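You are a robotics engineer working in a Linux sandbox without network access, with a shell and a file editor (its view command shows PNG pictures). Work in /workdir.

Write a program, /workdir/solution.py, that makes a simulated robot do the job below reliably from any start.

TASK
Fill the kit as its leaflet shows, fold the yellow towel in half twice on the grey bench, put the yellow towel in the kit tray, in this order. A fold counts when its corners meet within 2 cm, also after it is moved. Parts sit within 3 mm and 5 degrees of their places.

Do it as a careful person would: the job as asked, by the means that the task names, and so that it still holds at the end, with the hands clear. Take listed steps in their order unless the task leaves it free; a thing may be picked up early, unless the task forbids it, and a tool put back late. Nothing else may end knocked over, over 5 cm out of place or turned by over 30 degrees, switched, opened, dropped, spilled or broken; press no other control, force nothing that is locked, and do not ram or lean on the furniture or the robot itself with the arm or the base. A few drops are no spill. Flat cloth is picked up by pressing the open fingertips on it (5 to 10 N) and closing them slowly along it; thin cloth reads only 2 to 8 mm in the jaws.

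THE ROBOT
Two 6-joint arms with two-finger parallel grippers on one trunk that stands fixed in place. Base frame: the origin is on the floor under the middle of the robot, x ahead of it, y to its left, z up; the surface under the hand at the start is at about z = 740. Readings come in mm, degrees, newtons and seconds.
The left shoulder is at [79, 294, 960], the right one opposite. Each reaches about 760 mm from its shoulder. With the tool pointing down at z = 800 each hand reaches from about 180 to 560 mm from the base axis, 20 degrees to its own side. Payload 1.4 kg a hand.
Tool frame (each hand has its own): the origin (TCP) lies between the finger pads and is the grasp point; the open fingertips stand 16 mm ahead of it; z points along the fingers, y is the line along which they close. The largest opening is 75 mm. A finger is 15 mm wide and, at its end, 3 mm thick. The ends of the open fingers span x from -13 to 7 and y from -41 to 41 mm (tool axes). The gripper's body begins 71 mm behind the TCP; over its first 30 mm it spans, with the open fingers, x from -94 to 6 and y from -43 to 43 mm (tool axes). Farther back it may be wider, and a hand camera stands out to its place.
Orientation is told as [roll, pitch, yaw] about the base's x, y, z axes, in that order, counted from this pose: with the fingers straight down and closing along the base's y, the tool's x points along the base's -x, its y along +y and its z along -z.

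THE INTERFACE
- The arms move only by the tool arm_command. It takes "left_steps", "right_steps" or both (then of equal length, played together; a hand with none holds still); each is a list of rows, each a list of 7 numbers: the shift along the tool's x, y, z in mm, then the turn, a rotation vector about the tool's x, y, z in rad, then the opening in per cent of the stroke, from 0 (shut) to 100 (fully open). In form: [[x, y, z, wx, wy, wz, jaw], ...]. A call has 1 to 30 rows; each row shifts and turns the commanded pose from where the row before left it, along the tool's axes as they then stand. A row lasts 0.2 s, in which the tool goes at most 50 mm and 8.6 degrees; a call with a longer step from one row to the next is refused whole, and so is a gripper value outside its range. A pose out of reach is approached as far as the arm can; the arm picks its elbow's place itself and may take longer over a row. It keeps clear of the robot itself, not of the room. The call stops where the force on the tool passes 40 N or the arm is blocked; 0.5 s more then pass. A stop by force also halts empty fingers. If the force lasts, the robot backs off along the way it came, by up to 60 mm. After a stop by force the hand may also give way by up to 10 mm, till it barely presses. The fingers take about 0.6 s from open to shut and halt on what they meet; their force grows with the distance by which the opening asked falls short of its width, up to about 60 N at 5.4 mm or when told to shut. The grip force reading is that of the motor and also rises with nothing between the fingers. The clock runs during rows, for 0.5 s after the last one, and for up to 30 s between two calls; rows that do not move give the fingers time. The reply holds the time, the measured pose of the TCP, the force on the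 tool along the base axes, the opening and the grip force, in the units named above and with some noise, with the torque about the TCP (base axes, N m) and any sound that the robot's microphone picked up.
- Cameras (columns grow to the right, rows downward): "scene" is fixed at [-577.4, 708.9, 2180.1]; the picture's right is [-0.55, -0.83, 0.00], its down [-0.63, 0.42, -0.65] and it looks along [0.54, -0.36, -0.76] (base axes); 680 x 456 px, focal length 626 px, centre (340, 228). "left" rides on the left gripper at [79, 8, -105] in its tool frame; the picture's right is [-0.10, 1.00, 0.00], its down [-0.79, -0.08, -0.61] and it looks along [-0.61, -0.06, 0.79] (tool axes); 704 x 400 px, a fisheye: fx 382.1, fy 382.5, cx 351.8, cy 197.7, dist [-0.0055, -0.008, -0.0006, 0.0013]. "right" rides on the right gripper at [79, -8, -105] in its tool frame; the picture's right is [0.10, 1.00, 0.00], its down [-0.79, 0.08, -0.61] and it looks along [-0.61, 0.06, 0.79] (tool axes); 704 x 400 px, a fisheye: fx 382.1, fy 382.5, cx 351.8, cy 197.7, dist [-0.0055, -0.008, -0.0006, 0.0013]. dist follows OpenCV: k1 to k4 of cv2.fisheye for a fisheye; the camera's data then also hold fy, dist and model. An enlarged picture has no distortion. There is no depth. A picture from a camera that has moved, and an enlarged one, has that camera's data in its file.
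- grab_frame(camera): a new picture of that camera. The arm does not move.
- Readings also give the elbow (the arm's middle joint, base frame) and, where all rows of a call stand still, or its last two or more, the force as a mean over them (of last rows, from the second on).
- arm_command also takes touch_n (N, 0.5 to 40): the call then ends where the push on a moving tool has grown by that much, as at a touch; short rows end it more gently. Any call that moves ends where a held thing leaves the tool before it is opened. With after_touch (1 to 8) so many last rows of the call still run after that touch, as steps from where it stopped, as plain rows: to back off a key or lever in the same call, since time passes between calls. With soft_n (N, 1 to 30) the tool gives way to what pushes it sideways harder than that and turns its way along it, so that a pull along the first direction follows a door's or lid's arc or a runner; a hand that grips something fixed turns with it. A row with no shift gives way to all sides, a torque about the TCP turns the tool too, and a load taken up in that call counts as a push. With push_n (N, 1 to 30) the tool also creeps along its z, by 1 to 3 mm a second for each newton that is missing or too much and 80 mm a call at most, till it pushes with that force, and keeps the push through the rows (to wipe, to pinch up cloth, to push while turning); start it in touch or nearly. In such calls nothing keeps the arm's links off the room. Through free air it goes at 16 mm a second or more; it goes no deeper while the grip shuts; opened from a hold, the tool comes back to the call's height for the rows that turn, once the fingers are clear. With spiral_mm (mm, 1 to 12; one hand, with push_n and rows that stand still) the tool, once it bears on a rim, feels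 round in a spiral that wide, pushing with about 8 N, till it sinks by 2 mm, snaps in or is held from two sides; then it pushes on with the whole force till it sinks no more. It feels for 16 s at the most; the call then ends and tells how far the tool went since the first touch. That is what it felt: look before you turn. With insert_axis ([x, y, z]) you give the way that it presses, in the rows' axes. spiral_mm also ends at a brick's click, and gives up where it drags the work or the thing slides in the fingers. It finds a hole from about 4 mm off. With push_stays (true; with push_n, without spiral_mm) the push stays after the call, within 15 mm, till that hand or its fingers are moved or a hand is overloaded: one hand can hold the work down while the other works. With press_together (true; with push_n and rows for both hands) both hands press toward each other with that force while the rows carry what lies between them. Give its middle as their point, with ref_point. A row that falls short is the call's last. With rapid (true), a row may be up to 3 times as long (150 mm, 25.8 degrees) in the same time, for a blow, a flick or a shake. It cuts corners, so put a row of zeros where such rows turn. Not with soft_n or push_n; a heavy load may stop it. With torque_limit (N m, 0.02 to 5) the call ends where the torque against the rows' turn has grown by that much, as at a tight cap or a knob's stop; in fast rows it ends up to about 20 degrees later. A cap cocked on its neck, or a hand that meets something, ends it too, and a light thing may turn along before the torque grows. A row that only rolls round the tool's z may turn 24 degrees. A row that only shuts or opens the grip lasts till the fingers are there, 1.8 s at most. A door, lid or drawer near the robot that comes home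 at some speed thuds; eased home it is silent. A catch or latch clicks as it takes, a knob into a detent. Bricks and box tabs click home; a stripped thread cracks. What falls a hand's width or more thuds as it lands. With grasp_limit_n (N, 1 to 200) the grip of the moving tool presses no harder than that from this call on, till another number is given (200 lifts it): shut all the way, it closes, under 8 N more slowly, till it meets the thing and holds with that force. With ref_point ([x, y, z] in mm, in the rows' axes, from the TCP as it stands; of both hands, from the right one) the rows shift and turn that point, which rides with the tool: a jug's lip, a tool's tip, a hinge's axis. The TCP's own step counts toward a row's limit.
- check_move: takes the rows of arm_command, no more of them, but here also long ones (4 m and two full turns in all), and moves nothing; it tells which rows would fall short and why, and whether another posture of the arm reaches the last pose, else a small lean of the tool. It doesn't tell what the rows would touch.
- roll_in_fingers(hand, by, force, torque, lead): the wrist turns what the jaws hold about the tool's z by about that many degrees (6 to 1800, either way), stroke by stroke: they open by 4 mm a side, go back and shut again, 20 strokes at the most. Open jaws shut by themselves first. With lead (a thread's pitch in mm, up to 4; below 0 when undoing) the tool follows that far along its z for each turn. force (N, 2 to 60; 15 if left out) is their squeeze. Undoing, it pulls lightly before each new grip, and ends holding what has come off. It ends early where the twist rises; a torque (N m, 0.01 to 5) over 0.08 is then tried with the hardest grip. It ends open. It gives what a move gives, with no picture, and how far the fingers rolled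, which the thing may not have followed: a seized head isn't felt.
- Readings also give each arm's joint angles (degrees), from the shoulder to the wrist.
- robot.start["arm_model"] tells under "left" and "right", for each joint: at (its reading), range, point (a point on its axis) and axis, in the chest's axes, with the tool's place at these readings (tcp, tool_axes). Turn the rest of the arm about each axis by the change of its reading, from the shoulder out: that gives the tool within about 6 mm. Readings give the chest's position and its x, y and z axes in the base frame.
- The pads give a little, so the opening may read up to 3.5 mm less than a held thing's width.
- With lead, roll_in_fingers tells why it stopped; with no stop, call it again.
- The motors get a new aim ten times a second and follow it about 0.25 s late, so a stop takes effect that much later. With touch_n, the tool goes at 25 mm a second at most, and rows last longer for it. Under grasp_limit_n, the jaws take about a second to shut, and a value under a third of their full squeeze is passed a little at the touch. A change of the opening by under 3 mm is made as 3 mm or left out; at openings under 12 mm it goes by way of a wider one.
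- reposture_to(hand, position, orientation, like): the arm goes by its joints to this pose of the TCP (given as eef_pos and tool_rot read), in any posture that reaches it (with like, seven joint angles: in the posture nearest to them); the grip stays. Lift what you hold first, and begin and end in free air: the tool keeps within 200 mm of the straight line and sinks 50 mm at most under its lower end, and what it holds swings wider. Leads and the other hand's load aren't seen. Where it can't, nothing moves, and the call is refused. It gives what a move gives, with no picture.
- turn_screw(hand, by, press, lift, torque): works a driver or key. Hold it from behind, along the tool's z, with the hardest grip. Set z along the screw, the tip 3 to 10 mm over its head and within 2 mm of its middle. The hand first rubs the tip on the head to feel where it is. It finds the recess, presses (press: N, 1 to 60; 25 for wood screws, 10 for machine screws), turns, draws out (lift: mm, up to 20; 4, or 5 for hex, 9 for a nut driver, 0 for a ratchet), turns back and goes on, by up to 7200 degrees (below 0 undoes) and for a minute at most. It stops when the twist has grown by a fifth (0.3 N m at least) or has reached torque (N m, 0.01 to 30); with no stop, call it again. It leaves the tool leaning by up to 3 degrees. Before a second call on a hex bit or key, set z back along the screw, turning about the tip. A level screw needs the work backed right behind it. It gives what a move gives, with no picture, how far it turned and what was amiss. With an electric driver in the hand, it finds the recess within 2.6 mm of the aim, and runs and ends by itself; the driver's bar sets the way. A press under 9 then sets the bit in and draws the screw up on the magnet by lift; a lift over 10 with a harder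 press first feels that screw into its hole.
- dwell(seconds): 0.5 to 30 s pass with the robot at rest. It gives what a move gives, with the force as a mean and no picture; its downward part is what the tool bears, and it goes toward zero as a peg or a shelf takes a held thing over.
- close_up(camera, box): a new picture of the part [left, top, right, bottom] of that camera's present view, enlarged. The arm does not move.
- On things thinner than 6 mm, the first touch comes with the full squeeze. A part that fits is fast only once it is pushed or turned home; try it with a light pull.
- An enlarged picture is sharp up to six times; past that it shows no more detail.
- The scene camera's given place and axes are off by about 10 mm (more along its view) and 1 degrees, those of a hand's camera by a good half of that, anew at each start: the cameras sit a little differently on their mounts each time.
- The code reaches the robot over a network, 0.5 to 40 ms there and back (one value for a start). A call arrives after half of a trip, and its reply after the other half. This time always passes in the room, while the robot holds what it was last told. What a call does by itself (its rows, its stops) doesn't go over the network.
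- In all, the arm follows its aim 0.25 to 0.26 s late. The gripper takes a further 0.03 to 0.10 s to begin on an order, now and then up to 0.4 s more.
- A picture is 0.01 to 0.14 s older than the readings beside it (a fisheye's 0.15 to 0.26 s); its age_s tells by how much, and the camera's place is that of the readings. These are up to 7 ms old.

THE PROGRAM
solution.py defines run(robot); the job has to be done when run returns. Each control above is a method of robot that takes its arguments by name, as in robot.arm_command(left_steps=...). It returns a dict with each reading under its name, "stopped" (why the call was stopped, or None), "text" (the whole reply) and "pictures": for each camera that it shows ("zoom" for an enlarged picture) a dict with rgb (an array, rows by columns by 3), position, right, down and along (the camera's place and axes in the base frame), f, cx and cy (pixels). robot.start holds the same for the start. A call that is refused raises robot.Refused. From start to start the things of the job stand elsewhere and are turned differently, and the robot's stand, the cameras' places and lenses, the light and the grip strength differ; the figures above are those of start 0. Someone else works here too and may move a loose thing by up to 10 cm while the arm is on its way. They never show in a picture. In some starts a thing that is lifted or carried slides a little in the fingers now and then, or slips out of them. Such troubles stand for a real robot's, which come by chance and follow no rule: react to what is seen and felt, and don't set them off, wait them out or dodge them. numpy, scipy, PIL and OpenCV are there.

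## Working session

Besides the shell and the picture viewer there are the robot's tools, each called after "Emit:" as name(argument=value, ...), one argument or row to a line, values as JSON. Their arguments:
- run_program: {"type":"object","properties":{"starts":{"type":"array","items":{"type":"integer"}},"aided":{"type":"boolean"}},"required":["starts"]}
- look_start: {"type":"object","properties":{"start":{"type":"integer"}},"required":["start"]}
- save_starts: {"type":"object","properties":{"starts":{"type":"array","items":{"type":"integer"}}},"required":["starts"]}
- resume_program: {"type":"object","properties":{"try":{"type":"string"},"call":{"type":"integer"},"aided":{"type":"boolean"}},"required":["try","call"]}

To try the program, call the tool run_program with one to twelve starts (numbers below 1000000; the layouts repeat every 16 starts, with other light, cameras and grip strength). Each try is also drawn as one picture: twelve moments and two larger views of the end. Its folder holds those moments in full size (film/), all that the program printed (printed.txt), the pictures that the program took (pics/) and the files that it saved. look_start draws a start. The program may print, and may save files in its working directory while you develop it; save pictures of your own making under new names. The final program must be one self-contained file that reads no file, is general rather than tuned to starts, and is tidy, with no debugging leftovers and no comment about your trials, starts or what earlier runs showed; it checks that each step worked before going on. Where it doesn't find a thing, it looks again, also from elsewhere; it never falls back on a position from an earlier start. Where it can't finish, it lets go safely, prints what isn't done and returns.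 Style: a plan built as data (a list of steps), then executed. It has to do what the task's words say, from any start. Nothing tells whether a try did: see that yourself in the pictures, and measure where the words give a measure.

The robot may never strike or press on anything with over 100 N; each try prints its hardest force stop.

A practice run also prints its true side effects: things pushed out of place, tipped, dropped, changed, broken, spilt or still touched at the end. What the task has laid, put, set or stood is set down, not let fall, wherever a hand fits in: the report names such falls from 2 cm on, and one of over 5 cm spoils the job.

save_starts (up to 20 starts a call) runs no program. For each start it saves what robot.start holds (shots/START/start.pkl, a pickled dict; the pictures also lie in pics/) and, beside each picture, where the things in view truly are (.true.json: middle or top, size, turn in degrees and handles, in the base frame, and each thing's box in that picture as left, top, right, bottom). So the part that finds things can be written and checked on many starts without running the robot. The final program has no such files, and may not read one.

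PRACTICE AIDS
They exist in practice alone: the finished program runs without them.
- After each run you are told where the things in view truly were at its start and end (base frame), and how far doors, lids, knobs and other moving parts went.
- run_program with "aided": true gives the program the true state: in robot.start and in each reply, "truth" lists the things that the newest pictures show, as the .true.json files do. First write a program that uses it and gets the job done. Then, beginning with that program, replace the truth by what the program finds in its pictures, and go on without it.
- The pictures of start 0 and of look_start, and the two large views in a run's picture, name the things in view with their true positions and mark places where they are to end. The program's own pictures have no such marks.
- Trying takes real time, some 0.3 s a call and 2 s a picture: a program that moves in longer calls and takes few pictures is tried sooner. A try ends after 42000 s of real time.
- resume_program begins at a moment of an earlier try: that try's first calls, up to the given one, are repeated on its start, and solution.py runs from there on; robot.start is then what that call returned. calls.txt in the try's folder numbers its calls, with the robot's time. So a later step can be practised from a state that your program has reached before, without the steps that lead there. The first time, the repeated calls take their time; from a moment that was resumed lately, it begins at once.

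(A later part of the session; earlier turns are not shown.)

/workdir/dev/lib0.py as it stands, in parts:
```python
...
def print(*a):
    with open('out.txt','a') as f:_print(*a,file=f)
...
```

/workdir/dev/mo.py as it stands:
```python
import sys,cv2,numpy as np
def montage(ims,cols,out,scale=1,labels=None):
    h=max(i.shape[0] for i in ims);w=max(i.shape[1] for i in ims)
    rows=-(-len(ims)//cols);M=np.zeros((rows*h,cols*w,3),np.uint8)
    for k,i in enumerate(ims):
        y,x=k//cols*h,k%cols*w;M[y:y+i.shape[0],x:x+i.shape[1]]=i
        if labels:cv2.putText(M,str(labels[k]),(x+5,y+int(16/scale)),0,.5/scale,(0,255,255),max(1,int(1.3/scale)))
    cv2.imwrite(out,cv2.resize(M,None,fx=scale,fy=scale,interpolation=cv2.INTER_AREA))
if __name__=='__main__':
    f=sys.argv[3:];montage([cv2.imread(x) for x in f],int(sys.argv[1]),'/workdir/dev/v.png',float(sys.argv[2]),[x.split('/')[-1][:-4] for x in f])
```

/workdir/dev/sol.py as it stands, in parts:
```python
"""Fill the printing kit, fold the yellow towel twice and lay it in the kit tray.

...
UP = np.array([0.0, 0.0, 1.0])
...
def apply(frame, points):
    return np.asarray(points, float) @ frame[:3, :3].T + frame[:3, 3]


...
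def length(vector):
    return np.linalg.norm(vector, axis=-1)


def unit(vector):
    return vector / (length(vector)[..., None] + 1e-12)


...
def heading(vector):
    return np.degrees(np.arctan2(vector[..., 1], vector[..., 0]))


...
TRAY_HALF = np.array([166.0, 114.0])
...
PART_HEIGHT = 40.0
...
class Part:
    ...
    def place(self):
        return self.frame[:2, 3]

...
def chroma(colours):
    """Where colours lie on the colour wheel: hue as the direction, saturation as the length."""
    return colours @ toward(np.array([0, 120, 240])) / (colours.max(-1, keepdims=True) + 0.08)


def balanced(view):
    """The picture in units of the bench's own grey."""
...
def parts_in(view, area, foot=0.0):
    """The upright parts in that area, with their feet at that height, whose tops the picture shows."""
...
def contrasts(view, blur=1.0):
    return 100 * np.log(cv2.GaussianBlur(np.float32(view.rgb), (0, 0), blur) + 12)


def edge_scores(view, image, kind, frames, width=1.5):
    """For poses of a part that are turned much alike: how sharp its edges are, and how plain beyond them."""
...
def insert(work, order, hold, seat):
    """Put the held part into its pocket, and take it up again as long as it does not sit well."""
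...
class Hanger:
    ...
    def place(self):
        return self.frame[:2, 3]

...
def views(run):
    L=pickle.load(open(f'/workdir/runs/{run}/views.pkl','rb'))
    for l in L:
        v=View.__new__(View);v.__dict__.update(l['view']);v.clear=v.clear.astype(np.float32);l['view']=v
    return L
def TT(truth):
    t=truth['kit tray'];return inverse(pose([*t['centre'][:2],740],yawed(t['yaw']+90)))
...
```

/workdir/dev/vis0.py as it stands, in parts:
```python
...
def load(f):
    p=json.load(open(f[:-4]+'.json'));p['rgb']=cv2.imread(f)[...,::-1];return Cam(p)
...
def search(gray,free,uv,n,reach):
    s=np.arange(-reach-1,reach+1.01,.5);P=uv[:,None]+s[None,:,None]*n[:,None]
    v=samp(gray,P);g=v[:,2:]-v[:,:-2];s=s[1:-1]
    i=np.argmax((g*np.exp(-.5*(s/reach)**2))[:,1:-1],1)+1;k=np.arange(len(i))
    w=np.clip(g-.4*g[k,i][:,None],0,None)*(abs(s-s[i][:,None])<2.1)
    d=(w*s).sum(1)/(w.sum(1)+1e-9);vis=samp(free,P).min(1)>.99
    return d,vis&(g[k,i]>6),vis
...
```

View /workdir/dev/v.png

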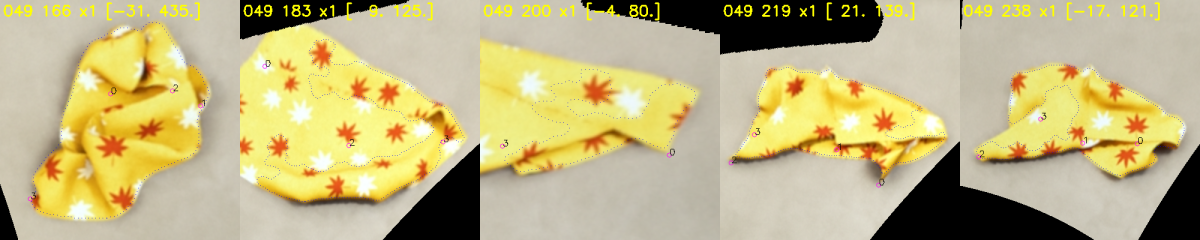

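```bash
cd /workdir; cat src/d_parts.py
```

```text
# ---------------------------------------------------------------- finding the parts

LABEL_TINT = 0.14 * toward(40)
# Half width and height of the lines that run round a part, from its foot to its top.
RINGS = {"jar": [(15.3, 0), (16, 26.5), (17, 32), (17, 40)], "stamp": [(13, 0), (14, 12), (14, 40)]}


@dataclass(eq=False)
class Part:
    """A jar or a stamp. Its frame stands in the middle of its foot; a fallen one shows no motif."""

    kind: str
    tint: np.ndarray
    frame: np.ndarray
    motif: np.ndarray = None

    @property
    def place(self):
        return self.frame[:2, 3]

    @property
    def middle(self):
        return apply(self.frame, PART_HEIGHT / 2 * UP)

    @property
    def fallen(self):
        return self.motif is None

    def is_like(self, other):
        return self.kind == other.kind and unit(self.tint) @ unit(other.tint) > np.cos(np.radians(24))

    def turned_like(self, model):
        """This part with its frame turned so that its motif lies in it as the model's does."""
        mine, theirs = (cv2.GaussianBlur(part.motif, (0, 0), 1.2) for part in (self, model))
        fits = [cv2.matchTemplate(np.rot90(mine, -k).copy(), theirs[5:-5, 5:-5], cv2.TM_CCOEFF_NORMED).max()
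                for k in range(4)]
        quarters = int(np.argmax(fits)) if self.kind == "stamp" else 0
        part = Part(self.kind, self.tint, self.frame @ pose([0, 0, 0], yawed(90 * quarters)),
                    np.rot90(self.motif, -quarters))
        part.dbg = (np.round(np.sort(fits)[::-1][:2] * 100), self.dbg[1])
        return part


def chroma(colours):
    """Where colours lie on the colour wheel: hue as the direction, saturation as the length."""
    return colours @ toward(np.array([0, 120, 240])) / (colours.max(-1, keepdims=True) + 0.08)


def balanced(view):
    """The picture in units of the bench's own grey."""
    points = grid(*BENCH, 8)
    colours, seen = view.colours(raised(points))
    seen &= (abs(points[..., 1]) > TRAY_HALF[1] + 20) & (points[..., 0] < 220)
    colours = colours[seen] if seen.sum() > 50 else view.rgb.reshape(-1, 3)
    blueness = (colours[:, 2] + 1.0) / (colours[:, 0] + 1.0)
    greyest = colours[(blueness >= np.percentile(blueness, 40)) & (blueness <= np.percentile(blueness, 80))]
    return (cv2.GaussianBlur(view.rgb, (0, 0), 0.6) / np.median(greyest, 0)).astype(np.float32)


def top_outline(kind, count=40):
    shape, normals = section(kind, count)
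    return np.c_[raised(HALF_WIDTH[kind] * shape, PART_HEIGHT), raised(normals)]


def outline_scores(plan, kind, yaw):
    """How well the outline of a part's top fits at each cell of a plan with 1 mm cells."""
    outline = top_outline(kind, 20).reshape(-1, 2, 3) @ yawed(yaw).T
    total, edges = 0, {}
    for (x, y, _), normal in outline:
        direction = round(float(heading(normal))) % 180
        if direction not in edges:
            c, s = toward(direction).tolist()
            step = np.sqrt(abs(c * c * plan[0] + 2 * c * s * plan[1] + s * s * plan[2]))
            edges[direction] = step / (step + 0.05)
        total = total + np.roll(edges[direction], (-round(x), -round(y)), (0, 1))
    return total / len(outline)


def describe(kind, frame, colours_at):
    """A part with the tint and the motif of its top; `colours_at` gives the colours of points."""
    points = raised(grid([-12, -12], [12, 12], 0.5), PART_HEIGHT)
    top = colours_at(apply(frame, points))
    tints = chroma(top)[length(points[..., :2]) < 12]
    return Part(kind, np.average(tints, 0, length(tints) ** 3 + 1e-9), frame, top.min(-1))


def parts_in(view, area, foot=0.0):
    """The upright parts in that area, with their feet at that height, whose tops the picture shows."""
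    image = balanced(view)
    logarithm = np.log(image + 0.25)
    places = raised(grid(*area, 1.0), foot)
    pixels = view.project(places + PART_HEIGHT * UP)
    along_x, along_y = np.gradient(cv2.GaussianBlur(sample(logarithm, pixels), (0, 0), 0.7), axis=(0, 1))
    plain = cv2.erode(sample(view.clear, pixels), np.ones((3, 3)))
    plan = [plain * np.sum(a * b, -1) for a, b in ((along_x, along_x), (along_x, along_y), (along_y, along_y))]
    colourful = length(cv2.blur(chroma(sample(image, pixels)), (21, 21)))
    found = []
    for kind, yaws, least in (("jar", [0], 0.17), ("stamp", range(0, 90, 6), 0.08)):
        scores = np.array([outline_scores(plan, kind, yaw) for yaw in yaws])
        best = scores.max(0) * (colourful > least)
        peaks = np.argwhere((best > 0.5) & (best == ndimage.maximum_filter(best, 7)))
        for row, column in sorted(peaks.tolist(), key=lambda cell: -best[tuple(cell)])[:50]:
            guess = pose(places[row, column], yawed(yaws[np.argmax(scores[:, row, column])]))
            close = 0.8 + 0.6 * view.focal[0] / length(view.eye - guess[:3, 3] - PART_HEIGHT * UP)
            frame, fitting, _ = fit_edges(view, 100 * logarithm, guess, lambda eye: top_outline(kind),
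                                          (3, 2), [3, 3, 0, 0, 0, 5 * (kind == "stamp")], close)
            part = describe(kind, frame, lambda points: sample(image, view.project(points)))
            rough = np.std((part.motif - cv2.GaussianBlur(part.motif, (0, 0), 4))[5:-5, 5:-5])
            part.dbg = (best[row, column], fitting, round(float(rough), 3))
            if fitting >= 28 and (rough < 0.03 if kind == "jar" else rough > 0.04 and part.motif.max() > 0.5):
                found.append((best[row, column] + fitting / 100, part))
    parts = []
    for _, part in sorted(found, key=lambda entry: -entry[0]):
        if all(length(part.place - other.place) > 26 for other in parts):
            parts.append(part)
    return parts


def body_points(kind, frame, margin=0.0):
    """Points round a part's foot and top."""
    shape = section("jar", 12)[0] if kind == "jar" else toward(np.arange(45, 360, 90)) * np.sqrt(2)
    return apply(frame, np.vstack([raised(shape * (HALF_WIDTH[kind] + margin), z) for z in (0, PART_HEIGHT)]))


def part_edges(kind, eye):
    """A part's edges as seen from `eye`: rows of a point, its outward side and the edge's direction."""
    shape, normals = section(kind, 40)
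    facing = np.sum((eye[:2] - HALF_WIDTH[kind] * shape) * normals, 1) > 0
    edges = []
    for half, z in RINGS[kind]:
        whole = z == np.clip(eye[2], 0, PART_HEIGHT)
        edges.append(np.c_[raised(half * shape, z), raised(normals), raised(left_of(normals))][facing | whole])
    if kind == "jar":
        spread = np.degrees(np.arccos(min(1, 16 / length(eye[:2]))))
        corners, heights = 16 * toward(heading(eye) + np.array([-spread, spread])), np.linspace(3, 24, 7)
    else:
        corners, heights = 14 * np.array([[1, 1], [1, -1], [-1, -1], [-1, 1]]), np.linspace(14, 38, 8)
        corners = corners[(np.sign(corners) * eye[:2] > 14).any(1)]
    edges += [np.r_[corner, z, unit(corner), 0, UP] for corner in corners for z in heights]
    return np.vstack(edges)


def contrasts(view, blur=1.0):
    return 100 * np.log(cv2.GaussianBlur(np.float32(view.rgb), (0, 0), blur) + 12)


def edge_scores(view, image, kind, frames, width=1.5):
    """For poses of a part that are turned much alike: how sharp its edges are, and how plain beyond them."""
    middle = frames[len(frames) // 2]
    edges = part_edges(kind, apply(inverse(middle), view.eye))
    pixels, across = view.project(apply_each(frames, edges[:, :3])), edge_normals(view, middle, edges)[1]
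    beyond = sample(image, pixels + width * across)
    steps, ripples = length(beyond - sample(image, pixels - width * across)), length(np.diff(beyond, axis=1))
    return np.mean(steps / (steps + 15), 1) - 0.5 * np.mean(ripples / (ripples + 30), 1)


def fit_part(view, pivot, kind, frame, spans):
    """The part's pose by this picture, or None; `spans` limit the search along and about the pivot's axes."""
    image, place = contrasts(view), inverse(pivot) @ frame
    slides = np.array(list(itertools.product(*(range(-span, span + 1, step)
                                               for span, step in zip(spans, (1, 1, 2, 3, 3, 3))))))
    trials = pivot @ pose(slides[:, :3], turn(np.radians(slides[:, 3:])))
    change = length(slides * [1, 1, 1, 0.6, 0.6, 0.6])
    scores = edge_scores(view, image, kind, trials @ place) - 0.08 * change / (change + 6)
    edges = part_edges(kind, apply(inverse(trials[np.argmax(scores)] @ place), view.eye))
    edges = np.c_[apply(place, edges[:, :3]), edges[:, 3:6] @ place[:3, :3].T, edges[:, 6:] @ place[:3, :3].T]
    whole = copy.copy(view)
    whole.clear = np.ones_like(view.clear)
    best, _, share = fit_edges(whole, image, trials[np.argmax(scores)], lambda eye: edges, (4, 3, 2),
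                               np.array(spans) / 12 + [1, 1, 0.5, 0.3, 0.3, 0.3], 1.0)
    view.dbg = (slides[np.argmax(scores)], round(float(scores.max()), 2), round(share, 2))
    VIEWS[-1].update(fit=best @ place, kind=kind, guess=frame)
    return best @ place if share > 0.5 and scores.max() > 0.42 else None


def notice_parts(work, view, area):
    """Note the loose parts that the picture shows in that area; returns their orders."""
    noticed = []
    for part in parts_in(view, np.clip(area, *BENCH)):
        top = apply(part.frame, PART_HEIGHT * UP)
        alike = [order for order in work.orders if order.is_like(part)]
        if alike and work.leaflet_room(top) > 10 and work.tray_room(part.middle) > 8:
            order = max(alike, key=lambda order: unit(order.tint) @ part.tint)
            if order not in noticed and order not in work.filled and unit(view.eye - top)[2] > 0.5:
                work.parts[order] = part.turned_like(order)
                noticed.append(order)
    return noticed


def known_frames(work, but):
    """Where all parts but one are, loose or in their pockets."""
    frames = {order: part.frame for order, part in work.parts.items()}
    frames.update({order: work.tray @ order.frame for order in work.filled})
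    return {order: frame for order, frame in frames.items() if order is not but}


def tinted_spots(work, view, order):
    """Places where the picture shows the order's colour on something other than a known part."""
    tints = chroma(balanced(view))
    paint = unit(order.tint - LABEL_TINT * (order.kind == "stamp"))
    tinted = np.uint8(view.clear * (tints @ paint > np.maximum(0.93 * length(tints), 0.22)))
    for other, frame in known_frames(work, order).items():
        outline = view.project(body_points(other.kind, frame, 4))
        cv2.fillConvexPoly(tinted, cv2.convexHull(np.clip(outline, -9000, 9000).astype(np.int32)), 0)
    _, _, stats, middles = cv2.connectedComponentsWithStats(cv2.morphologyEx(tinted, cv2.MORPH_OPEN, np.ones((4, 4))))
    spots = view.onto(middles, 20)
    areas = stats[:, cv2.CC_STAT_AREA] * (length(spots - view.eye) / view.focal[0]) ** 2
    likely = ((areas > 200) & (areas < 3000) & (work.leaflet_room(spots) > 5)
              & (np.clip(spots[:, :2], *BENCH) == spots[:, :2]).all(1))
    return spots[likely][np.argsort(-areas[likely])]


def fallen_part(view, order, spot):
    """The part at that spot, however it lies, or None; level poses count as more likely than tilted ones."""
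    kind, coarse, fine = order.kind, contrasts(view, 2.0), contrasts(view)
    half = HALF_WIDTH[kind]
    matches = []
    for tilt, yaw in itertools.product((90, 0, 180, 70, 110, 45, 20), range(0, 360, 10)):
        if tilt % 180 or yaw < (90 if kind == "stamp" else 1):
            heights = np.array([0, TRAY_FLOOR, FOAM_TOP]) + (half if tilt == 90 else PART_HEIGHT / 2)
            middles = [view.onto(view.project(spot), z) + raised(grid([-14, -14], [14, 14], 2)) for z in heights]
            axes = Rotation.from_euler("ZY", [yaw, tilt], degrees=True).as_matrix()
            frames = pose(np.reshape(middles, (-1, 3)), axes) @ pose(-PART_HEIGHT / 2 * UP)
            doubt = 0.12 * bool(tilt % 90) + 0.06 * (tilt % 180 == 0)
            scores = edge_scores(view, coarse, kind, frames, 3.0)
            matches.append((scores.max() - doubt, doubt, frames[np.argmax(scores)]))
    nudges = np.array([twist([x, y, 0, 0, 0, yaw]) for x, y, yaw in
                       itertools.product(np.linspace(-2, 2, 7), np.linspace(-2, 2, 7), range(-6, 7, 2))])
    best, least = None, 0.48
    for _, doubt, frame in sorted(matches, key=lambda match: -match[0])[:20]:
        pivot = pose(apply(frame, PART_HEIGHT / 2 * UP))
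        frames = pivot @ nudges @ inverse(pivot) @ frame
        scores = edge_scores(view, fine, kind, frames) - doubt
        if scores.max() > least:
            best, least = Part(kind, order.tint, frames[np.argmax(scores)]), scores.max()
    log('fallen', spot, least, None if best is None else (best.middle, best.frame[:3, 2]))
    return best


def find_fallen(work, order, view):
    """Take a close look at each patch of the order's colour, till one of them proves to be the part."""
    for spot in tinted_spots(work, view, order)[:3]:
        work.face(work.right, spot + raised(grid([-30, -30], [30, 30], 60)).reshape(-1, 3), border=50, within=330)
        work.tag = 'fallen'
        near = work.look(work.right)
        if order in notice_parts(work, near, spot[:2] + [[-60], [60]]):
            return True
        spots = [other for other in tinted_spots(work, near, order) if length(other - spot) < 40]
        part = fallen_part(near, order, spots[0]) if spots else None
        if part is not None:
            work.parts[order] = part
            return True
    return False


def find_parts(work, orders=None):
    """Look for the parts beside the tray, then all over the bench, till all of them are seen."""
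    missing = list(work.orders if orders is None else orders)
    beside, everywhere = np.array([BENCH[0] + 30, [290, -140]]), BENCH + [[30, 30], [-130, -500]]
    for area, within in ((beside, 420), (everywhere, 450), (beside, 330), (everywhere, 350)):
        points = raised(grid(*area, 35), PART_HEIGHT).reshape(-1, 3)
        points = points[work.leaflet_room(points) > 20]
        for view in work.survey(work.right, points, 6, border=40, within=within, steepness=0.65):
            noticed = notice_parts(work, view, area + [[-50], [50]])
            missing = [order for order in missing if order not in noticed]
            if orders or within != 420:
                missing = [order for order in missing if not find_fallen(work, order, view)]
            if not missing:
                return
    raise Failure(f"{len(missing)} of the kit's parts could not be found")
```

```bash
cd /workdir; sed -n '/^17[0-9]:/,$p' runs/049_start14/out.txt | cut -c1-170 | grep -v -E '^ |seated' | head -70; sed -n '184,196p' runs/049_start14/calls.txt | cut -c1-200; tail -3 runs/049_start14/calls.txt | cut -c1-200
```

```text
179: plan resting_places 48.50
182: take stamp -123 [283.8 -152.4] False [-1, 4, 2, 0, 0, 0], 0.6, 0.84
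187: RESYNC 16.23, 3.39
194: RESYNC 17.17, 3.93
198: fallen [88.5 -193.2 20.] 0.74 [82.8, -193.3, 14.], [1., 0., 0.]
198: plan seats 3.99
201: take stamp 4 [65.1 -307.6] True [0, 0, 0, 0, 0, 0], 0.72, 0.79
207:  hold [2 1 -4 0 -3 0] 0.61 0.92 tray 178, 0.98
209:  hold [0 0 0 0 0 0] 0.66 0.91 tray 142, 0.99
214:  down 1 [-0.8 0. 1.7] [-0.7 0.1 -0.2] [4.9, 0.4]
219: plan resting_places 47.99
222: take stamp 79 [64.1 257.7] False [-5, 6, -2, 0, 0, 0], 0.35, 0.31
227: fallen [15.7 -188.1 20.] 0.66 [3.4, -187. , 25.], [0., 0., 1.]
227: plan resting_places 0.0
229: take stamp 79 [3.4 -187.] False [-2, 4, 6, 0, 0, 0], 0.66, 0.87
251: fallen [-33.8 -390.8 20.] 0.68 [-31.4, -391.8, 25.], [0., 0., 1.]
251: plan resting_places 0.0
254: take stamp 79 [-31.4 -391.8] False [1, 0, 2, 0, 0, 0], 0.71, 0.83
286: plan resting_places 48.12
288: take stamp 79 [86. 259.] False [-14, -2, -2, 0, 0, 0], 0.4, 0.39
304: plan seats 0.0
307: take stamp 79 [7. -271.] False [1, -1, 0, 0, 0, 0], 0.71, 0.83
312:  hold [-1 1 -4 0 -3 0] 0.62 0.78 tray 183, 0.99
314:  hold [0 0 0 0 0 0] 0.63 0.74 tray 165, 0.99
325:  down 3 [-1.4 -0. 10.5] [-2.8 0.3 10.6] [0.6 -0.4 2.3] [0.7 -0.4 -0.8] [5.2, 1.2]
330: plan lying_places 1.99
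332: take stamp -123 [62.8 -193.3] False [-13, -4, 0, 0, 0, 0], 0.71, 1.0
^^^^^^^^^^^^^^^^^^^^^^^^^^^^^^^^^^^^^^
Refused: row 1 steps farther than a row can; nothing moved
335: real time 663
184 295.3 s arm_command
185 296.8 s arm_command
186 298.1 s arm_command
187 301.6 s arm_command
188 303.1 s arm_command
189 303.1 s grab_frame
190 305.3 s arm_command
191 306.4 s arm_command
192 308.1 s arm_command
193 308.1 s grab_frame
194 314.1 s arm_command
195 315.7 s arm_command
196 315.7 s grab_frame
333 603.3 s arm_command
334 604.8 s arm_command
335 606.0 s arm_command
```

View /workdir/runs/049_start14/film.png

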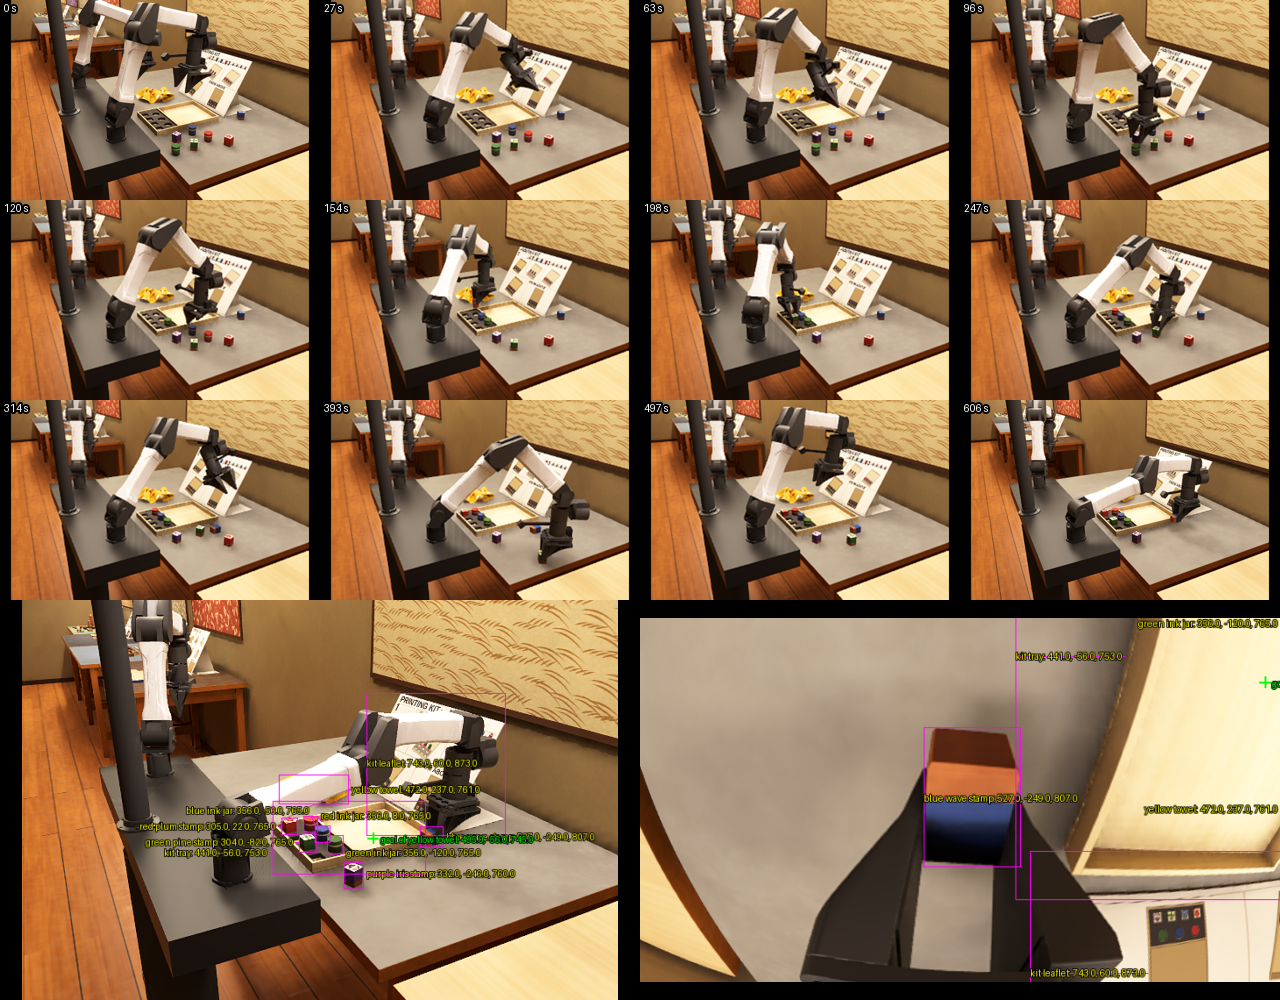

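```bash
cd /workdir/dev; cat > vw.py <<'E'
from sol import *
from mo import montage
import sys,os,re
r=[x for x in sorted(os.listdir('../runs')) if re.search(sys.argv[1],x)][-1]
N=[int(x) for x in sys.argv[4:]];V=views(r)
print([(v['n'],v['tag']) for v in V if N[0]-3<=v['n']<=N[-1]+3])
S=[min(V,key=lambda v:abs(v['n']-n)) for n in N]
montage([cv2.resize(v['view'].rgb[...,::-1],(704,400)) for v in S],int(sys.argv[2]),'v.png',float(sys.argv[3]),[f"{v['n']} {v['tag']}" for v in S])
E
python3 vw.py 049_start14 3 0.6 182 189 193 198 222 227; python3 - <<'E'
import sys;sys.path.insert(0,'/workdir/dev')
from sol import *
V=views('049_start14');T=TT(V[0]['truth'])
last=None
for v in V:
  if v['n']>175:
    s=[(k[:4],apply(T,t['centre']).round().astype(int).tolist()) for k,t in v['truth'].items() if 'stamp' in k and 'red' not in k]
    if s!=last:print(v['n'],v['tag'],v['tool'][:3,3].round(),v['width'],s)
    last=s
E
```

```text
[(179, 'fallen'), (182, 'hover'), (189, 'hover'), (193, 'rest'), (196, 'rest'), (198, 'fallen'), (201, 'hover'), (207, 'held'), (209, 'held'), (219, 'done'), (222, 'hover'), (225, 'hover'), (227, 'fallen'), (229, 'hover')]
177 fallen [  90. -209.  232.] 46.4 [('blue', [271, -147, 20]), ('gree', [-14, -191, 20]), ('purp', [-113, -191, 20])]
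189 hover [   8. -194.   63.] 27.3 [('blue', [8, -193, 60]), ('gree', [7, -189, 20]), ('purp', [-113, -191, 20])]
193 rest [  -7. -198.   60.] 46.4 [('blue', [82, -196, 14]), ('gree', [5, -189, 20]), ('purp', [-113, -191, 20])]
234 hover [ -31. -393.   55.] 27.3 [('blue', [82, -196, 14]), ('gree', [-33, -393, 40]), ('purp', [-113, -191, 20])]
238 rest [ -30. -392.   80.] 46.4 [('blue', [82, -196, 14]), ('gree', [-34, -391, 20]), ('purp', [-113, -191, 20])]
259 hover [  10. -270.   56.] 27.3 [('blue', [82, -196, 14]), ('gree', [7, -271, 41]), ('purp', [-113, -191, 20])]
263 rest [  11. -272.   81.] 46.4 [('blue', [82, -196, 14]), ('gree', [5, -272, 20]), ('purp', [-113, -191, 20])]
312 held [-143.  -26.   87.] 27.3 [('blue', [82, -196, 14]), ('gree', [-141, -28, 75]), ('purp', [-113, -191, 20])]
314 held [-145.  -27.   58.] 27.3 [('blue', [82, -196, 14]), ('gree', [-143, -30, 46]), ('purp', [-113, -191, 20])]
330 done [-143.  -26.   91.] 46.0 [('blue', [82, -196, 14]), ('gree', [-141, -27, 25]), ('purp', [-113, -191, 20])]
```

View /workdir/dev/v.png

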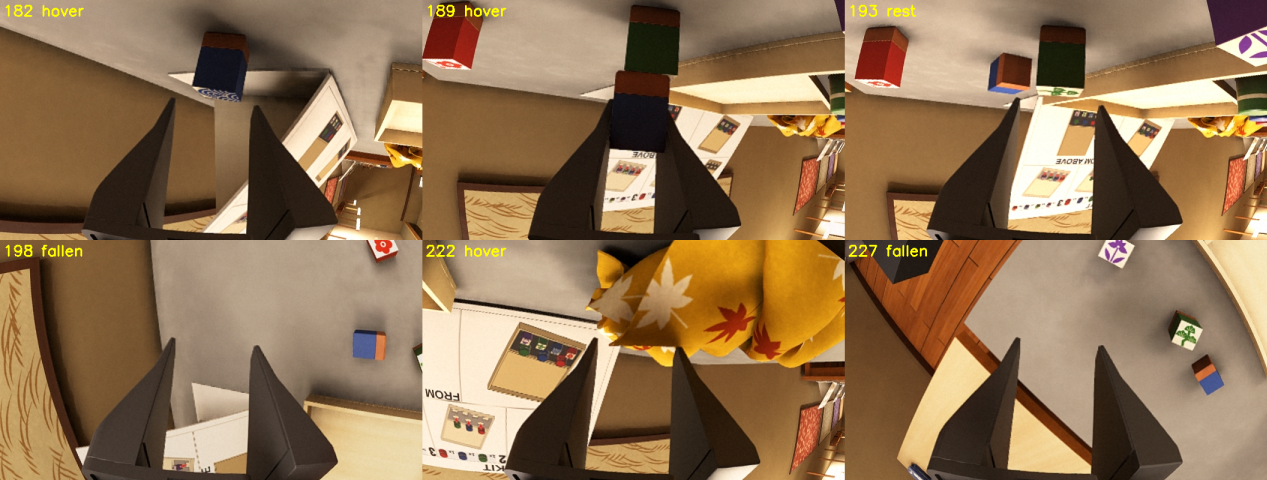

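```bash
cd /workdir/dev; nproc; ls ../runs | tail -22 | tr '\n' ' '; cat ../src/e_leaflet.py | sed -n '38,81p'; cat > t12.py <<'E'
from sol import *
import sys,os,multiprocessing as mp
cv2.setNumThreads(1)
def one(a):
    r,k=a;v=VS[r][k];T=TS[r];view=v['view'];out=[]
    tr={n:apply(T,t['centre']) for n,t in v['truth'].items() if 'stamp' in n or 'jar' in n}
    for p in parts_in(view,np.array([[-200,-440],[340,360]])):
        top=apply(p.frame,PART_HEIGHT*UP)
        if unit(view.eye-top)[2]<.5 or (abs(p.place)<TRAY_HALF+8).all():continue
        n=min(tr,key=lambda n:length(tr[n]-p.middle));ok=length(tr[n]-p.middle)<22 and p.kind in n
        sc=edge_scores(view,contrasts(view),p.kind,p.frame[None])[0]
        out.append((r,v['n'],n if ok else 'FALSE '+p.kind,round(heading(p.tint)),round(length(p.tint),2),round(float(sc),2),round(float(np.median(p.motif)),2),round(float(np.percentile(np.r_[p.motif[[0,-1]].ravel(),p.motif[:,[0,-1]].ravel()],20)),2),round(float(p.dbg[0]),2),p.dbg[1],*p.place.round()))
    return out
R=[r for r in sorted(os.listdir('../runs')) if r[:3]>='040' and os.path.exists(f'../runs/{r}/views.pkl')]
VS={r:[v for v in views(r) if v['hand']=='right' and 'kit tray' in v['truth']] for r in R};TS={r:TT(VS[r][0]['truth']) for r in R if VS[r]}
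J=[(r,k) for r in R for k,v in enumerate(VS[r]) if v['tool'][2,3]>100 and v['n']>3]
print(len(J))
with mp.Pool(os.cpu_count()) as p:O=sum(p.map(one,J),[])
pickle.dump(O,open('det.pkl','wb'))
for n in sorted({o[2] for o in O}):
    A=np.array([o[3:10] for o in O if o[2]==n]);print(n,len(A),np.percentile(A,[0,50,100],axis=0).T.round(2).tolist())
for o in O:
    if 'FALSE' in o[2]:print(*o)
E
time python3 t12.py | cut -c1-220 | head -70
```

```text
2
034_start7 035_start12 035_start7 036_start12 037_start13 037_start14 037_start7 038_start13 038_start14 038_start7 039_start14 040_start14 041_start14 042_start14 043_start14 044_start12 045_start7 046_start7 047_start7 048_start7 049_start12 049_start14     raise Failure("the leaflet was not found")


def drawn_foam(view, board, quarter):
    """The corners of the dark foam in the plan that this quarter of the leaflet shows."""
    colours, seen = view.colours(apply(board, raised(grid(*quarter, 0.25))))
    dark = seen & (colours[..., 1] < 0.4 * np.percentile(colours[..., 1], 90))
    dark = cv2.morphologyEx(np.uint8(dark), cv2.MORPH_OPEN, np.ones((6, 6)))
    outlines = cv2.findContours(dark, cv2.RETR_EXTERNAL, cv2.CHAIN_APPROX_SIMPLE)[0]
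    if not outlines:
        return None
    corners = quarter[0] + 0.25 * cv2.boxPoints(cv2.minAreaRect(max(outlines, key=cv2.contourArea)))[:, ::-1]
    return apply(board, raised(corners[np.argsort(heading(corners - corners.mean(0)))]))


def drawn_parts(view, corners):
    """The parts that the plan shows in the pockets, with their frames in the tray."""
    foam = FOAM_MIDDLE[:2] + np.array([[-1, -1], [1, -1], [1, 1], [-1, 1]]) * FOAM_HALF
    to_leaflet = np.linalg.lstsq(raised(foam, 1), corners, rcond=None)[0]
    image = np.float32(1.6 * view.rgb / np.percentile(view.rgb, 90, (0, 1)))
    return [describe(kind, pose(raised(middle, TRAY_FLOOR)),
                     lambda points: sample(image, view.project(raised(points, 1) @ to_leaflet)))
            for kind, middle in POCKETS]


def read_leaflet(work):
    """Read from the leaflet's plan which part goes into which pocket, and which way round."""
    arm, (foot, half_width) = work.right, work.leaflet
    board = foot @ twist([0, 0, 0, 0, LEAFLET_LEAN - 90, 0])
    quarter = np.array([[6, 30 - half_width], [130, -25]])
    marks = apply(board, raised(grid(*quarter, 30))).reshape(-1, 3)
    for within in (330, 400, 480):
        work.face(arm, marks, within=within, normal=board[:3, 2], steepness=0.6)
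        corners = drawn_foam(work.look(arm, marks), board, quarter)
        if corners is None:
            continue
        view = work.look(arm, corners + 0.3 * (corners - corners.mean(0)))
        orders = drawn_parts(view, corners)
        log([(o.kind, round(heading(o.tint)), round(length(o.tint), 2)) for o in orders])
        distinct = not any(first.is_like(second) for first, second in itertools.combinations(orders, 2))
        if distinct and all(length(order.tint) > 0.15 for order in orders):
            work.orders = orders
            return
    raise Failure("the leaflet could not be read")
263
FALSE jar 32 [[-133.0, 40.0, 119.0], [0.33, 0.68, 0.75], [0.22, 0.45, 0.53], [0.02, 0.18, 0.59], [0.01, 0.1, 0.5], [0.51, 0.63, 0.76], [28.0, 30.5, 38.0]]
FALSE stamp 216 [[-150.0, 33.5, 107.0], [0.05, 0.34, 0.74], [0.09, 0.4, 0.54], [0.09, 0.33, 1.19], [0.01, 0.27, 0.83], [0.53, 0.66, 0.86], [28.0, 30.0, 40.0]]
blue ink jar 17 [[-133.0, -131.0, -130.0], [0.32, 0.38, 0.5], [0.61, 0.64, 0.74], [0.49, 0.72, 0.8], [0.43, 0.65, 0.74], [0.71, 0.73, 0.87], [31.0, 40.0, 40.0]]
blue wave stamp 65 [[-137.0, -136.0, 7.0], [0.28, 0.38, 0.42], [0.4, 0.7, 0.75], [0.37, 0.73, 0.88], [0.12, 0.65, 0.76], [0.58, 0.78, 0.88], [28.0, 38.0, 40.0]]
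green ink jar 21 [[111.0, 116.0, 134.0], [0.18, 0.3, 0.4], [0.56, 0.65, 0.8], [0.45, 0.61, 0.88], [0.42, 0.57, 0.8], [0.67, 0.77, 0.85], [38.0, 40.0, 40.0]]
green pine stamp 98 [[26.0, 110.0, 117.0], [0.25, 0.34, 0.47], [0.36, 0.71, 0.76], [0.2, 1.08, 1.21], [0.07, 1.12, 1.25], [0.59, 0.83, 0.91], [28.0, 39.0, 40.0]]
purple iris stamp 68 [[-99.0, -94.0, -88.0], [0.33, 0.38, 0.46], [0.34, 0.71, 0.81], [0.59, 1.18, 1.36], [0.15, 1.22, 1.45], [0.62, 0.84, 0.91], [28.0, 40.0, 40.0]]
red ink jar 26 [[-12.0, 1.0, 4.0], [0.17, 0.44, 0.71], [0.57, 0.66, 0.74], [0.29, 0.66, 0.96], [0.28, 0.61, 0.83], [0.68, 0.76, 0.85], [36.0, 40.0, 40.0]]
red plum stamp 64 [[4.0, 6.0, 8.0], [0.56, 0.69, 0.76], [0.42, 0.7, 0.77], [0.1, 0.88, 1.01], [0.1, 1.04, 1.21], [0.75, 0.82, 0.91], [29.0, 37.0, 40.0]]
040_start14 4 FALSE stamp 5 0.52 0.49 0.28 0.26 0.69 33 231.0 265.0
040_start14 4 FALSE stamp 13 0.11 0.44 0.3 0.26 0.67 34 210.0 200.0
040_start14 4 FALSE stamp 10 0.37 0.4 0.3 0.26 0.66 30 199.0 34.0
040_start14 4 FALSE stamp 28 0.22 0.41 0.8 0.39 0.62 31 186.0 -4.0
040_start14 4 FALSE stamp 6 0.51 0.4 0.35 0.32 0.62 29 -8.0 -209.0
040_start14 6 FALSE stamp 5 0.48 0.53 0.26 0.23 0.76 31 214.0 34.0
040_start14 6 FALSE stamp 67 0.18 0.52 0.27 0.23 0.76 28 214.0 -4.0
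040_start14 8 FALSE stamp 2 0.62 0.35 0.19 0.19 0.69 30 222.0 35.0
040_start14 8 FALSE stamp 95 0.22 0.36 0.19 0.19 0.68 29 223.0 -4.0
040_start14 12 FALSE stamp -126 0.38 0.33 0.18 0.13 0.66 29 249.0 -152.0
040_start14 31 FALSE stamp 96 0.3 0.32 0.32 0.26 0.66 30 -132.0 -267.0
040_start14 61 FALSE stamp 34 0.18 0.35 0.38 0.28 0.63 28 204.0 -22.0
040_start14 70 FALSE stamp 41 0.57 0.48 0.55 0.08 0.68 33 17.0 213.0
040_start14 70 FALSE stamp 38 0.69 0.48 0.45 0.07 0.65 29 58.0 287.0
040_start14 70 FALSE stamp 44 0.71 0.38 0.26 0.24 0.64 28 -23.0 323.0
040_start14 72 FALSE stamp 42 0.67 0.42 0.57 0.08 0.74 31 19.0 210.0
040_start14 136 FALSE stamp 66 0.19 0.44 0.32 0.27 0.67 34 222.0 200.0
040_start14 136 FALSE stamp 43 0.69 0.38 0.29 0.27 0.64 29 24.0 209.0
040_start14 136 FALSE stamp 43 0.71 0.46 0.64 0.14 0.64 28 80.0 236.0
040_start14 161 FALSE stamp 88 0.17 0.39 0.34 0.28 0.67 29 209.0 -6.0
040_start14 161 FALSE stamp 6 0.42 0.33 0.34 0.28 0.67 28 206.0 30.0
040_start14 168 FALSE stamp 37 0.29 0.49 0.66 0.1 0.86 39 -131.0 -125.0
040_start14 170 FALSE jar 77 0.33 0.43 0.24 0.08 0.61 29 -86.0 -131.0
040_start14 172 FALSE stamp 44 0.19 0.44 0.79 0.47 0.66 34 -138.0 -126.0
040_start14 172 FALSE stamp 16 0.34 0.34 0.65 0.41 0.62 32 197.0 18.0
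040_start14 176 FALSE stamp 13 0.33 0.38 0.36 0.27 0.66 31 199.0 26.0
040_start14 176 FALSE stamp 45 0.7 0.46 0.37 0.04 0.65 28 89.0 237.0
040_start14 178 FALSE stamp 39 0.65 0.36 0.31 0.11 0.7 28 30.0 211.0
040_start14 178 FALSE stamp 57 0.61 0.43 0.46 0.25 0.63 33 101.0 258.0
040_start14 178 FALSE stamp 39 0.71 0.37 0.21 0.1 0.65 30 90.0 230.0
040_start14 188 FALSE stamp -150 0.16 0.31 1.07 0.83 0.61 31 313.0 112.0
040_start14 199 FALSE stamp 38 0.29 0.52 0.63 0.1 0.85 38 -131.0 -123.0
040_start14 199 FALSE stamp 37 0.3 0.44 0.49 0.39 0.61 28 -147.0 -148.0
040_start14 207 FALSE stamp 34 0.16 0.39 0.34 0.27 0.67 33 196.0 -12.0
040_start14 207 FALSE stamp 43 0.59 0.46 0.96 0.44 0.66 28 7.0 224.0
040_start14 207 FALSE stamp 44 0.65 0.47 0.28 0.04 0.61 32 -9.0 328.0
040_start14 207 FALSE jar 36 0.64 0.33 0.23 0.1 0.61 32 -4.0 193.0
040_start14 209 FALSE stamp -2 0.32 0.33 0.3 0.26 0.66 29 213.0 23.0
040_start14 219 FALSE stamp 37 0.18 0.4 0.33 0.27 0.65 30 202.0 -8.0
040_start14 226 FALSE stamp 41 0.58 0.48 0.62 0.09 0.7 34 19.0 215.0
040_start14 226 FALSE jar 44 0.73 0.49 0.13 0.03 0.7 33 46.0 223.0
040_start14 226 FALSE stamp 45 0.71 0.39 0.24 0.28 0.65 33 -22.0 326.0
040_start14 226 FALSE stamp 39 0.67 0.44 0.56 0.07 0.66 31 61.0 291.0
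040_start14 226 FALSE stamp 33 0.6 0.32 0.34 0.16 0.67 29 -80.0 261.0
040_start14 228 FALSE stamp 69 0.16 0.39 0.31 0.26 0.68 30 218.0 204.0
040_start14 228 FALSE stamp 3 0.53 0.41 0.3 0.27 0.69 28 212.0 30.0
040_start14 228 FALSE stamp 5 0.47 0.45 0.29 0.27 0.66 29 227.0 265.0
040_start14 269 FALSE jar -96 0.42 0.46 0.59 0.5 0.66 29 -113.0 -169.0
040_start14 275 FALSE stamp 36 0.3 0.51 0.46 0.11 0.84 40 -125.0 -123.0
040_start14 279 FALSE stamp 14 0.1 0.4 0.3 0.26 0.64 34 217.0 198.0
040_start14 279 FALSE stamp 12 0.36 0.33 0.3 0.25 0.67 29 203.0 29.0
040_start14 279 FALSE stamp -5 0.29 0.45 0.32 0.29 0.63 31 234.0 247.0
040_start14 279 FALSE stamp 40 0.16 0.36 0.3 0.28 0.65 28 204.0 -8.0
040_start14 281 FALSE stamp -29 0.07 0.41 0.31 0.28 0.7 34 215.0 201.0
040_start14 281 FALSE stamp 4 0.53 0.47 0.3 0.28 0.69 31 235.0 267.0
040_start14 281 FALSE stamp 41 0.63 0.35 0.37 0.25 0.66 30 18.0 216.0
040_start14 288 FALSE stamp 11 0.35 0.36 0.32 0.26 0.68 33 200.0 26.0
040_start14 288 FALSE stamp 31 0.16 0.36 0.32 0.28 0.66 33 201.0 -10.0
040_start14 288 FALSE stamp 45 0.18 0.41 0.41 0.3 0.65 32 208.0 222.0
040_start14 288 FALSE stamp 78 0.18 0.42 0.32 0.28 0.66 28 223.0 198.0
real	1m24.571s
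user	2m34.470s
sys	0m8.499s
```

```bash
cd /workdir/dev; python3 - <<'E'
import pickle,numpy as np
O=pickle.load(open('det.pkl','rb'))
for o in O:
    if 'FALSE' not in o[2] and o[5]<.58:print(*o)
print(sorted([o[5] for o in O if 'FALSE' in o[2]])[-12:])
E
cat > t13.py <<'E'
from sol import *
import os
for r in ['047_start7','049_start12']:
  for v in views(r):
    if v['tag']!='towel':continue
    b=balanced(v['view']);c=length(chroma(b));h=heading(chroma(b));m=(c>.2)&(h>35)&(h<75)&(v['view'].clear>0)
    raw=v['view'].rgb
    g=(c<.1)&(b.min(-1)>.7)
    print(r,v['n'],'towel chroma',np.percentile(c[m],[5,25,50,95]).round(2).tolist(),'hue',np.percentile(h[m],[5,50,95]),'rgb',np.median(raw[m],0),'bench',np.median(raw[g],0))
E
python3 t13.py
```

```text
040_start14 4 purple iris stamp -95 0.36 0.52 1.2 1.26 0.83 36 -116.0 -187.0
040_start14 63 red plum stamp 6 0.68 0.54 0.68 0.11 0.82 35 59.0 -311.0
040_start14 172 green pine stamp 98 0.31 0.52 0.71 0.58 0.7 31 -75.0 -263.0
040_start14 318 green pine stamp 82 0.34 0.44 0.2 0.14 0.75 33 -81.0 -252.0
040_start14 324 purple iris stamp -93 0.41 0.34 0.59 0.15 0.62 28 -107.0 -164.0
044_start12 9 red plum stamp 6 0.64 0.42 0.6 0.13 0.83 35 140.0 -280.0
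044_start12 74 green pine stamp 104 0.35 0.57 0.59 0.13 0.81 37 40.0 -276.0
044_start12 78 blue wave stamp -135 0.37 0.53 0.75 0.58 0.68 32 -159.0 -259.0
044_start12 179 red plum stamp 5 0.68 0.42 0.1 0.1 0.76 29 129.0 -286.0
044_start12 213 red plum stamp 6 0.66 0.43 0.33 0.11 0.79 31 137.0 -282.0
045_start7 15 green ink jar 121 0.29 0.57 0.67 0.63 0.73 40 -60.0 -257.0
045_start7 18 green ink jar 122 0.27 0.56 0.72 0.67 0.72 40 -60.0 -257.0
045_start7 195 green pine stamp 114 0.38 0.44 0.52 0.11 0.62 28 -67.0 -319.0
045_start7 203 green pine stamp 116 0.38 0.37 0.52 0.15 0.63 28 -66.0 -324.0
045_start7 228 green pine stamp 114 0.37 0.36 0.45 0.07 0.65 30 -66.0 -317.0
045_start7 341 green pine stamp 26 0.47 0.42 0.48 0.14 0.61 28 -32.0 -308.0
049_start14 36 red ink jar -8 0.22 0.57 0.92 0.81 0.68 40 9.0 -244.0
049_start14 175 blue wave stamp -135 0.42 0.55 0.67 0.3 0.61 28 284.0 -152.0
049_start14 227 purple iris stamp -91 0.46 0.5 1.07 0.49 0.66 29 -113.0 -190.0
049_start14 242 blue wave stamp 7 0.28 0.4 0.37 0.12 0.58 28 67.0 -191.0
[0.52, 0.52, 0.52, 0.53, 0.53, 0.53, 0.53, 0.53, 0.53, 0.53, 0.53, 0.54]
047_start7 266 towel chroma [0.23, 0.27, 0.31, 0.75] hue [35.6 44.7 51.3] rgb [195. 152.  81.] bench [187. 162. 128.]
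047_start7 282 towel chroma [0.24, 0.28, 0.31, 0.73] hue [36.1 45.3 54.7] rgb [192. 152.  77.] bench [180. 156. 125.]
047_start7 303 towel chroma [0.24, 0.32, 0.34, 0.71] hue [35.4 41.7 56.4] rgb [186. 143.  48.] bench [185. 160. 129.]
047_start7 305 towel chroma [0.24, 0.26, 0.3, 0.68] hue [38.4 46.1 59.7] rgb [210. 169.  88.] bench [194. 168. 135.]
047_start7 332 towel chroma [0.24, 0.28, 0.34, 0.78] hue [35.4 42.4 50.8] rgb [165. 117.  42.] bench [160. 137. 109.]
047_start7 335 towel chroma [0.22, 0.25, 0.31, 0.76] hue [35.6 43.4 52.4] rgb [187. 134.  70.] bench [167. 143. 115.]
049_start12 166 towel chroma [0.24, 0.29, 0.36, 0.65] hue [35.6 41.6 55.9] rgb [195. 162.  72.] bench [195. 190. 172.]
049_start12 183 towel chroma [0.21, 0.24, 0.31, 0.48] hue [35.9 47.1 62.8] rgb [225. 204. 128.] bench [207. 200. 182.]
049_start12 200 towel chroma [0.22, 0.26, 0.32, 0.45] hue [35.7 44.8 60.4] rgb [213. 190. 119.] bench [200. 194. 177.]
049_start12 219 towel chroma [0.21, 0.24, 0.3, 0.55] hue [35.7 45.4 60.2] rgb [220. 196. 122.] bench [208. 202. 184.]
049_start12 238 towel chroma [0.21, 0.24, 0.3, 0.48] hue [36.1 44.9 61.1] rgb [211. 186. 117.] bench [199. 193. 176.]
```

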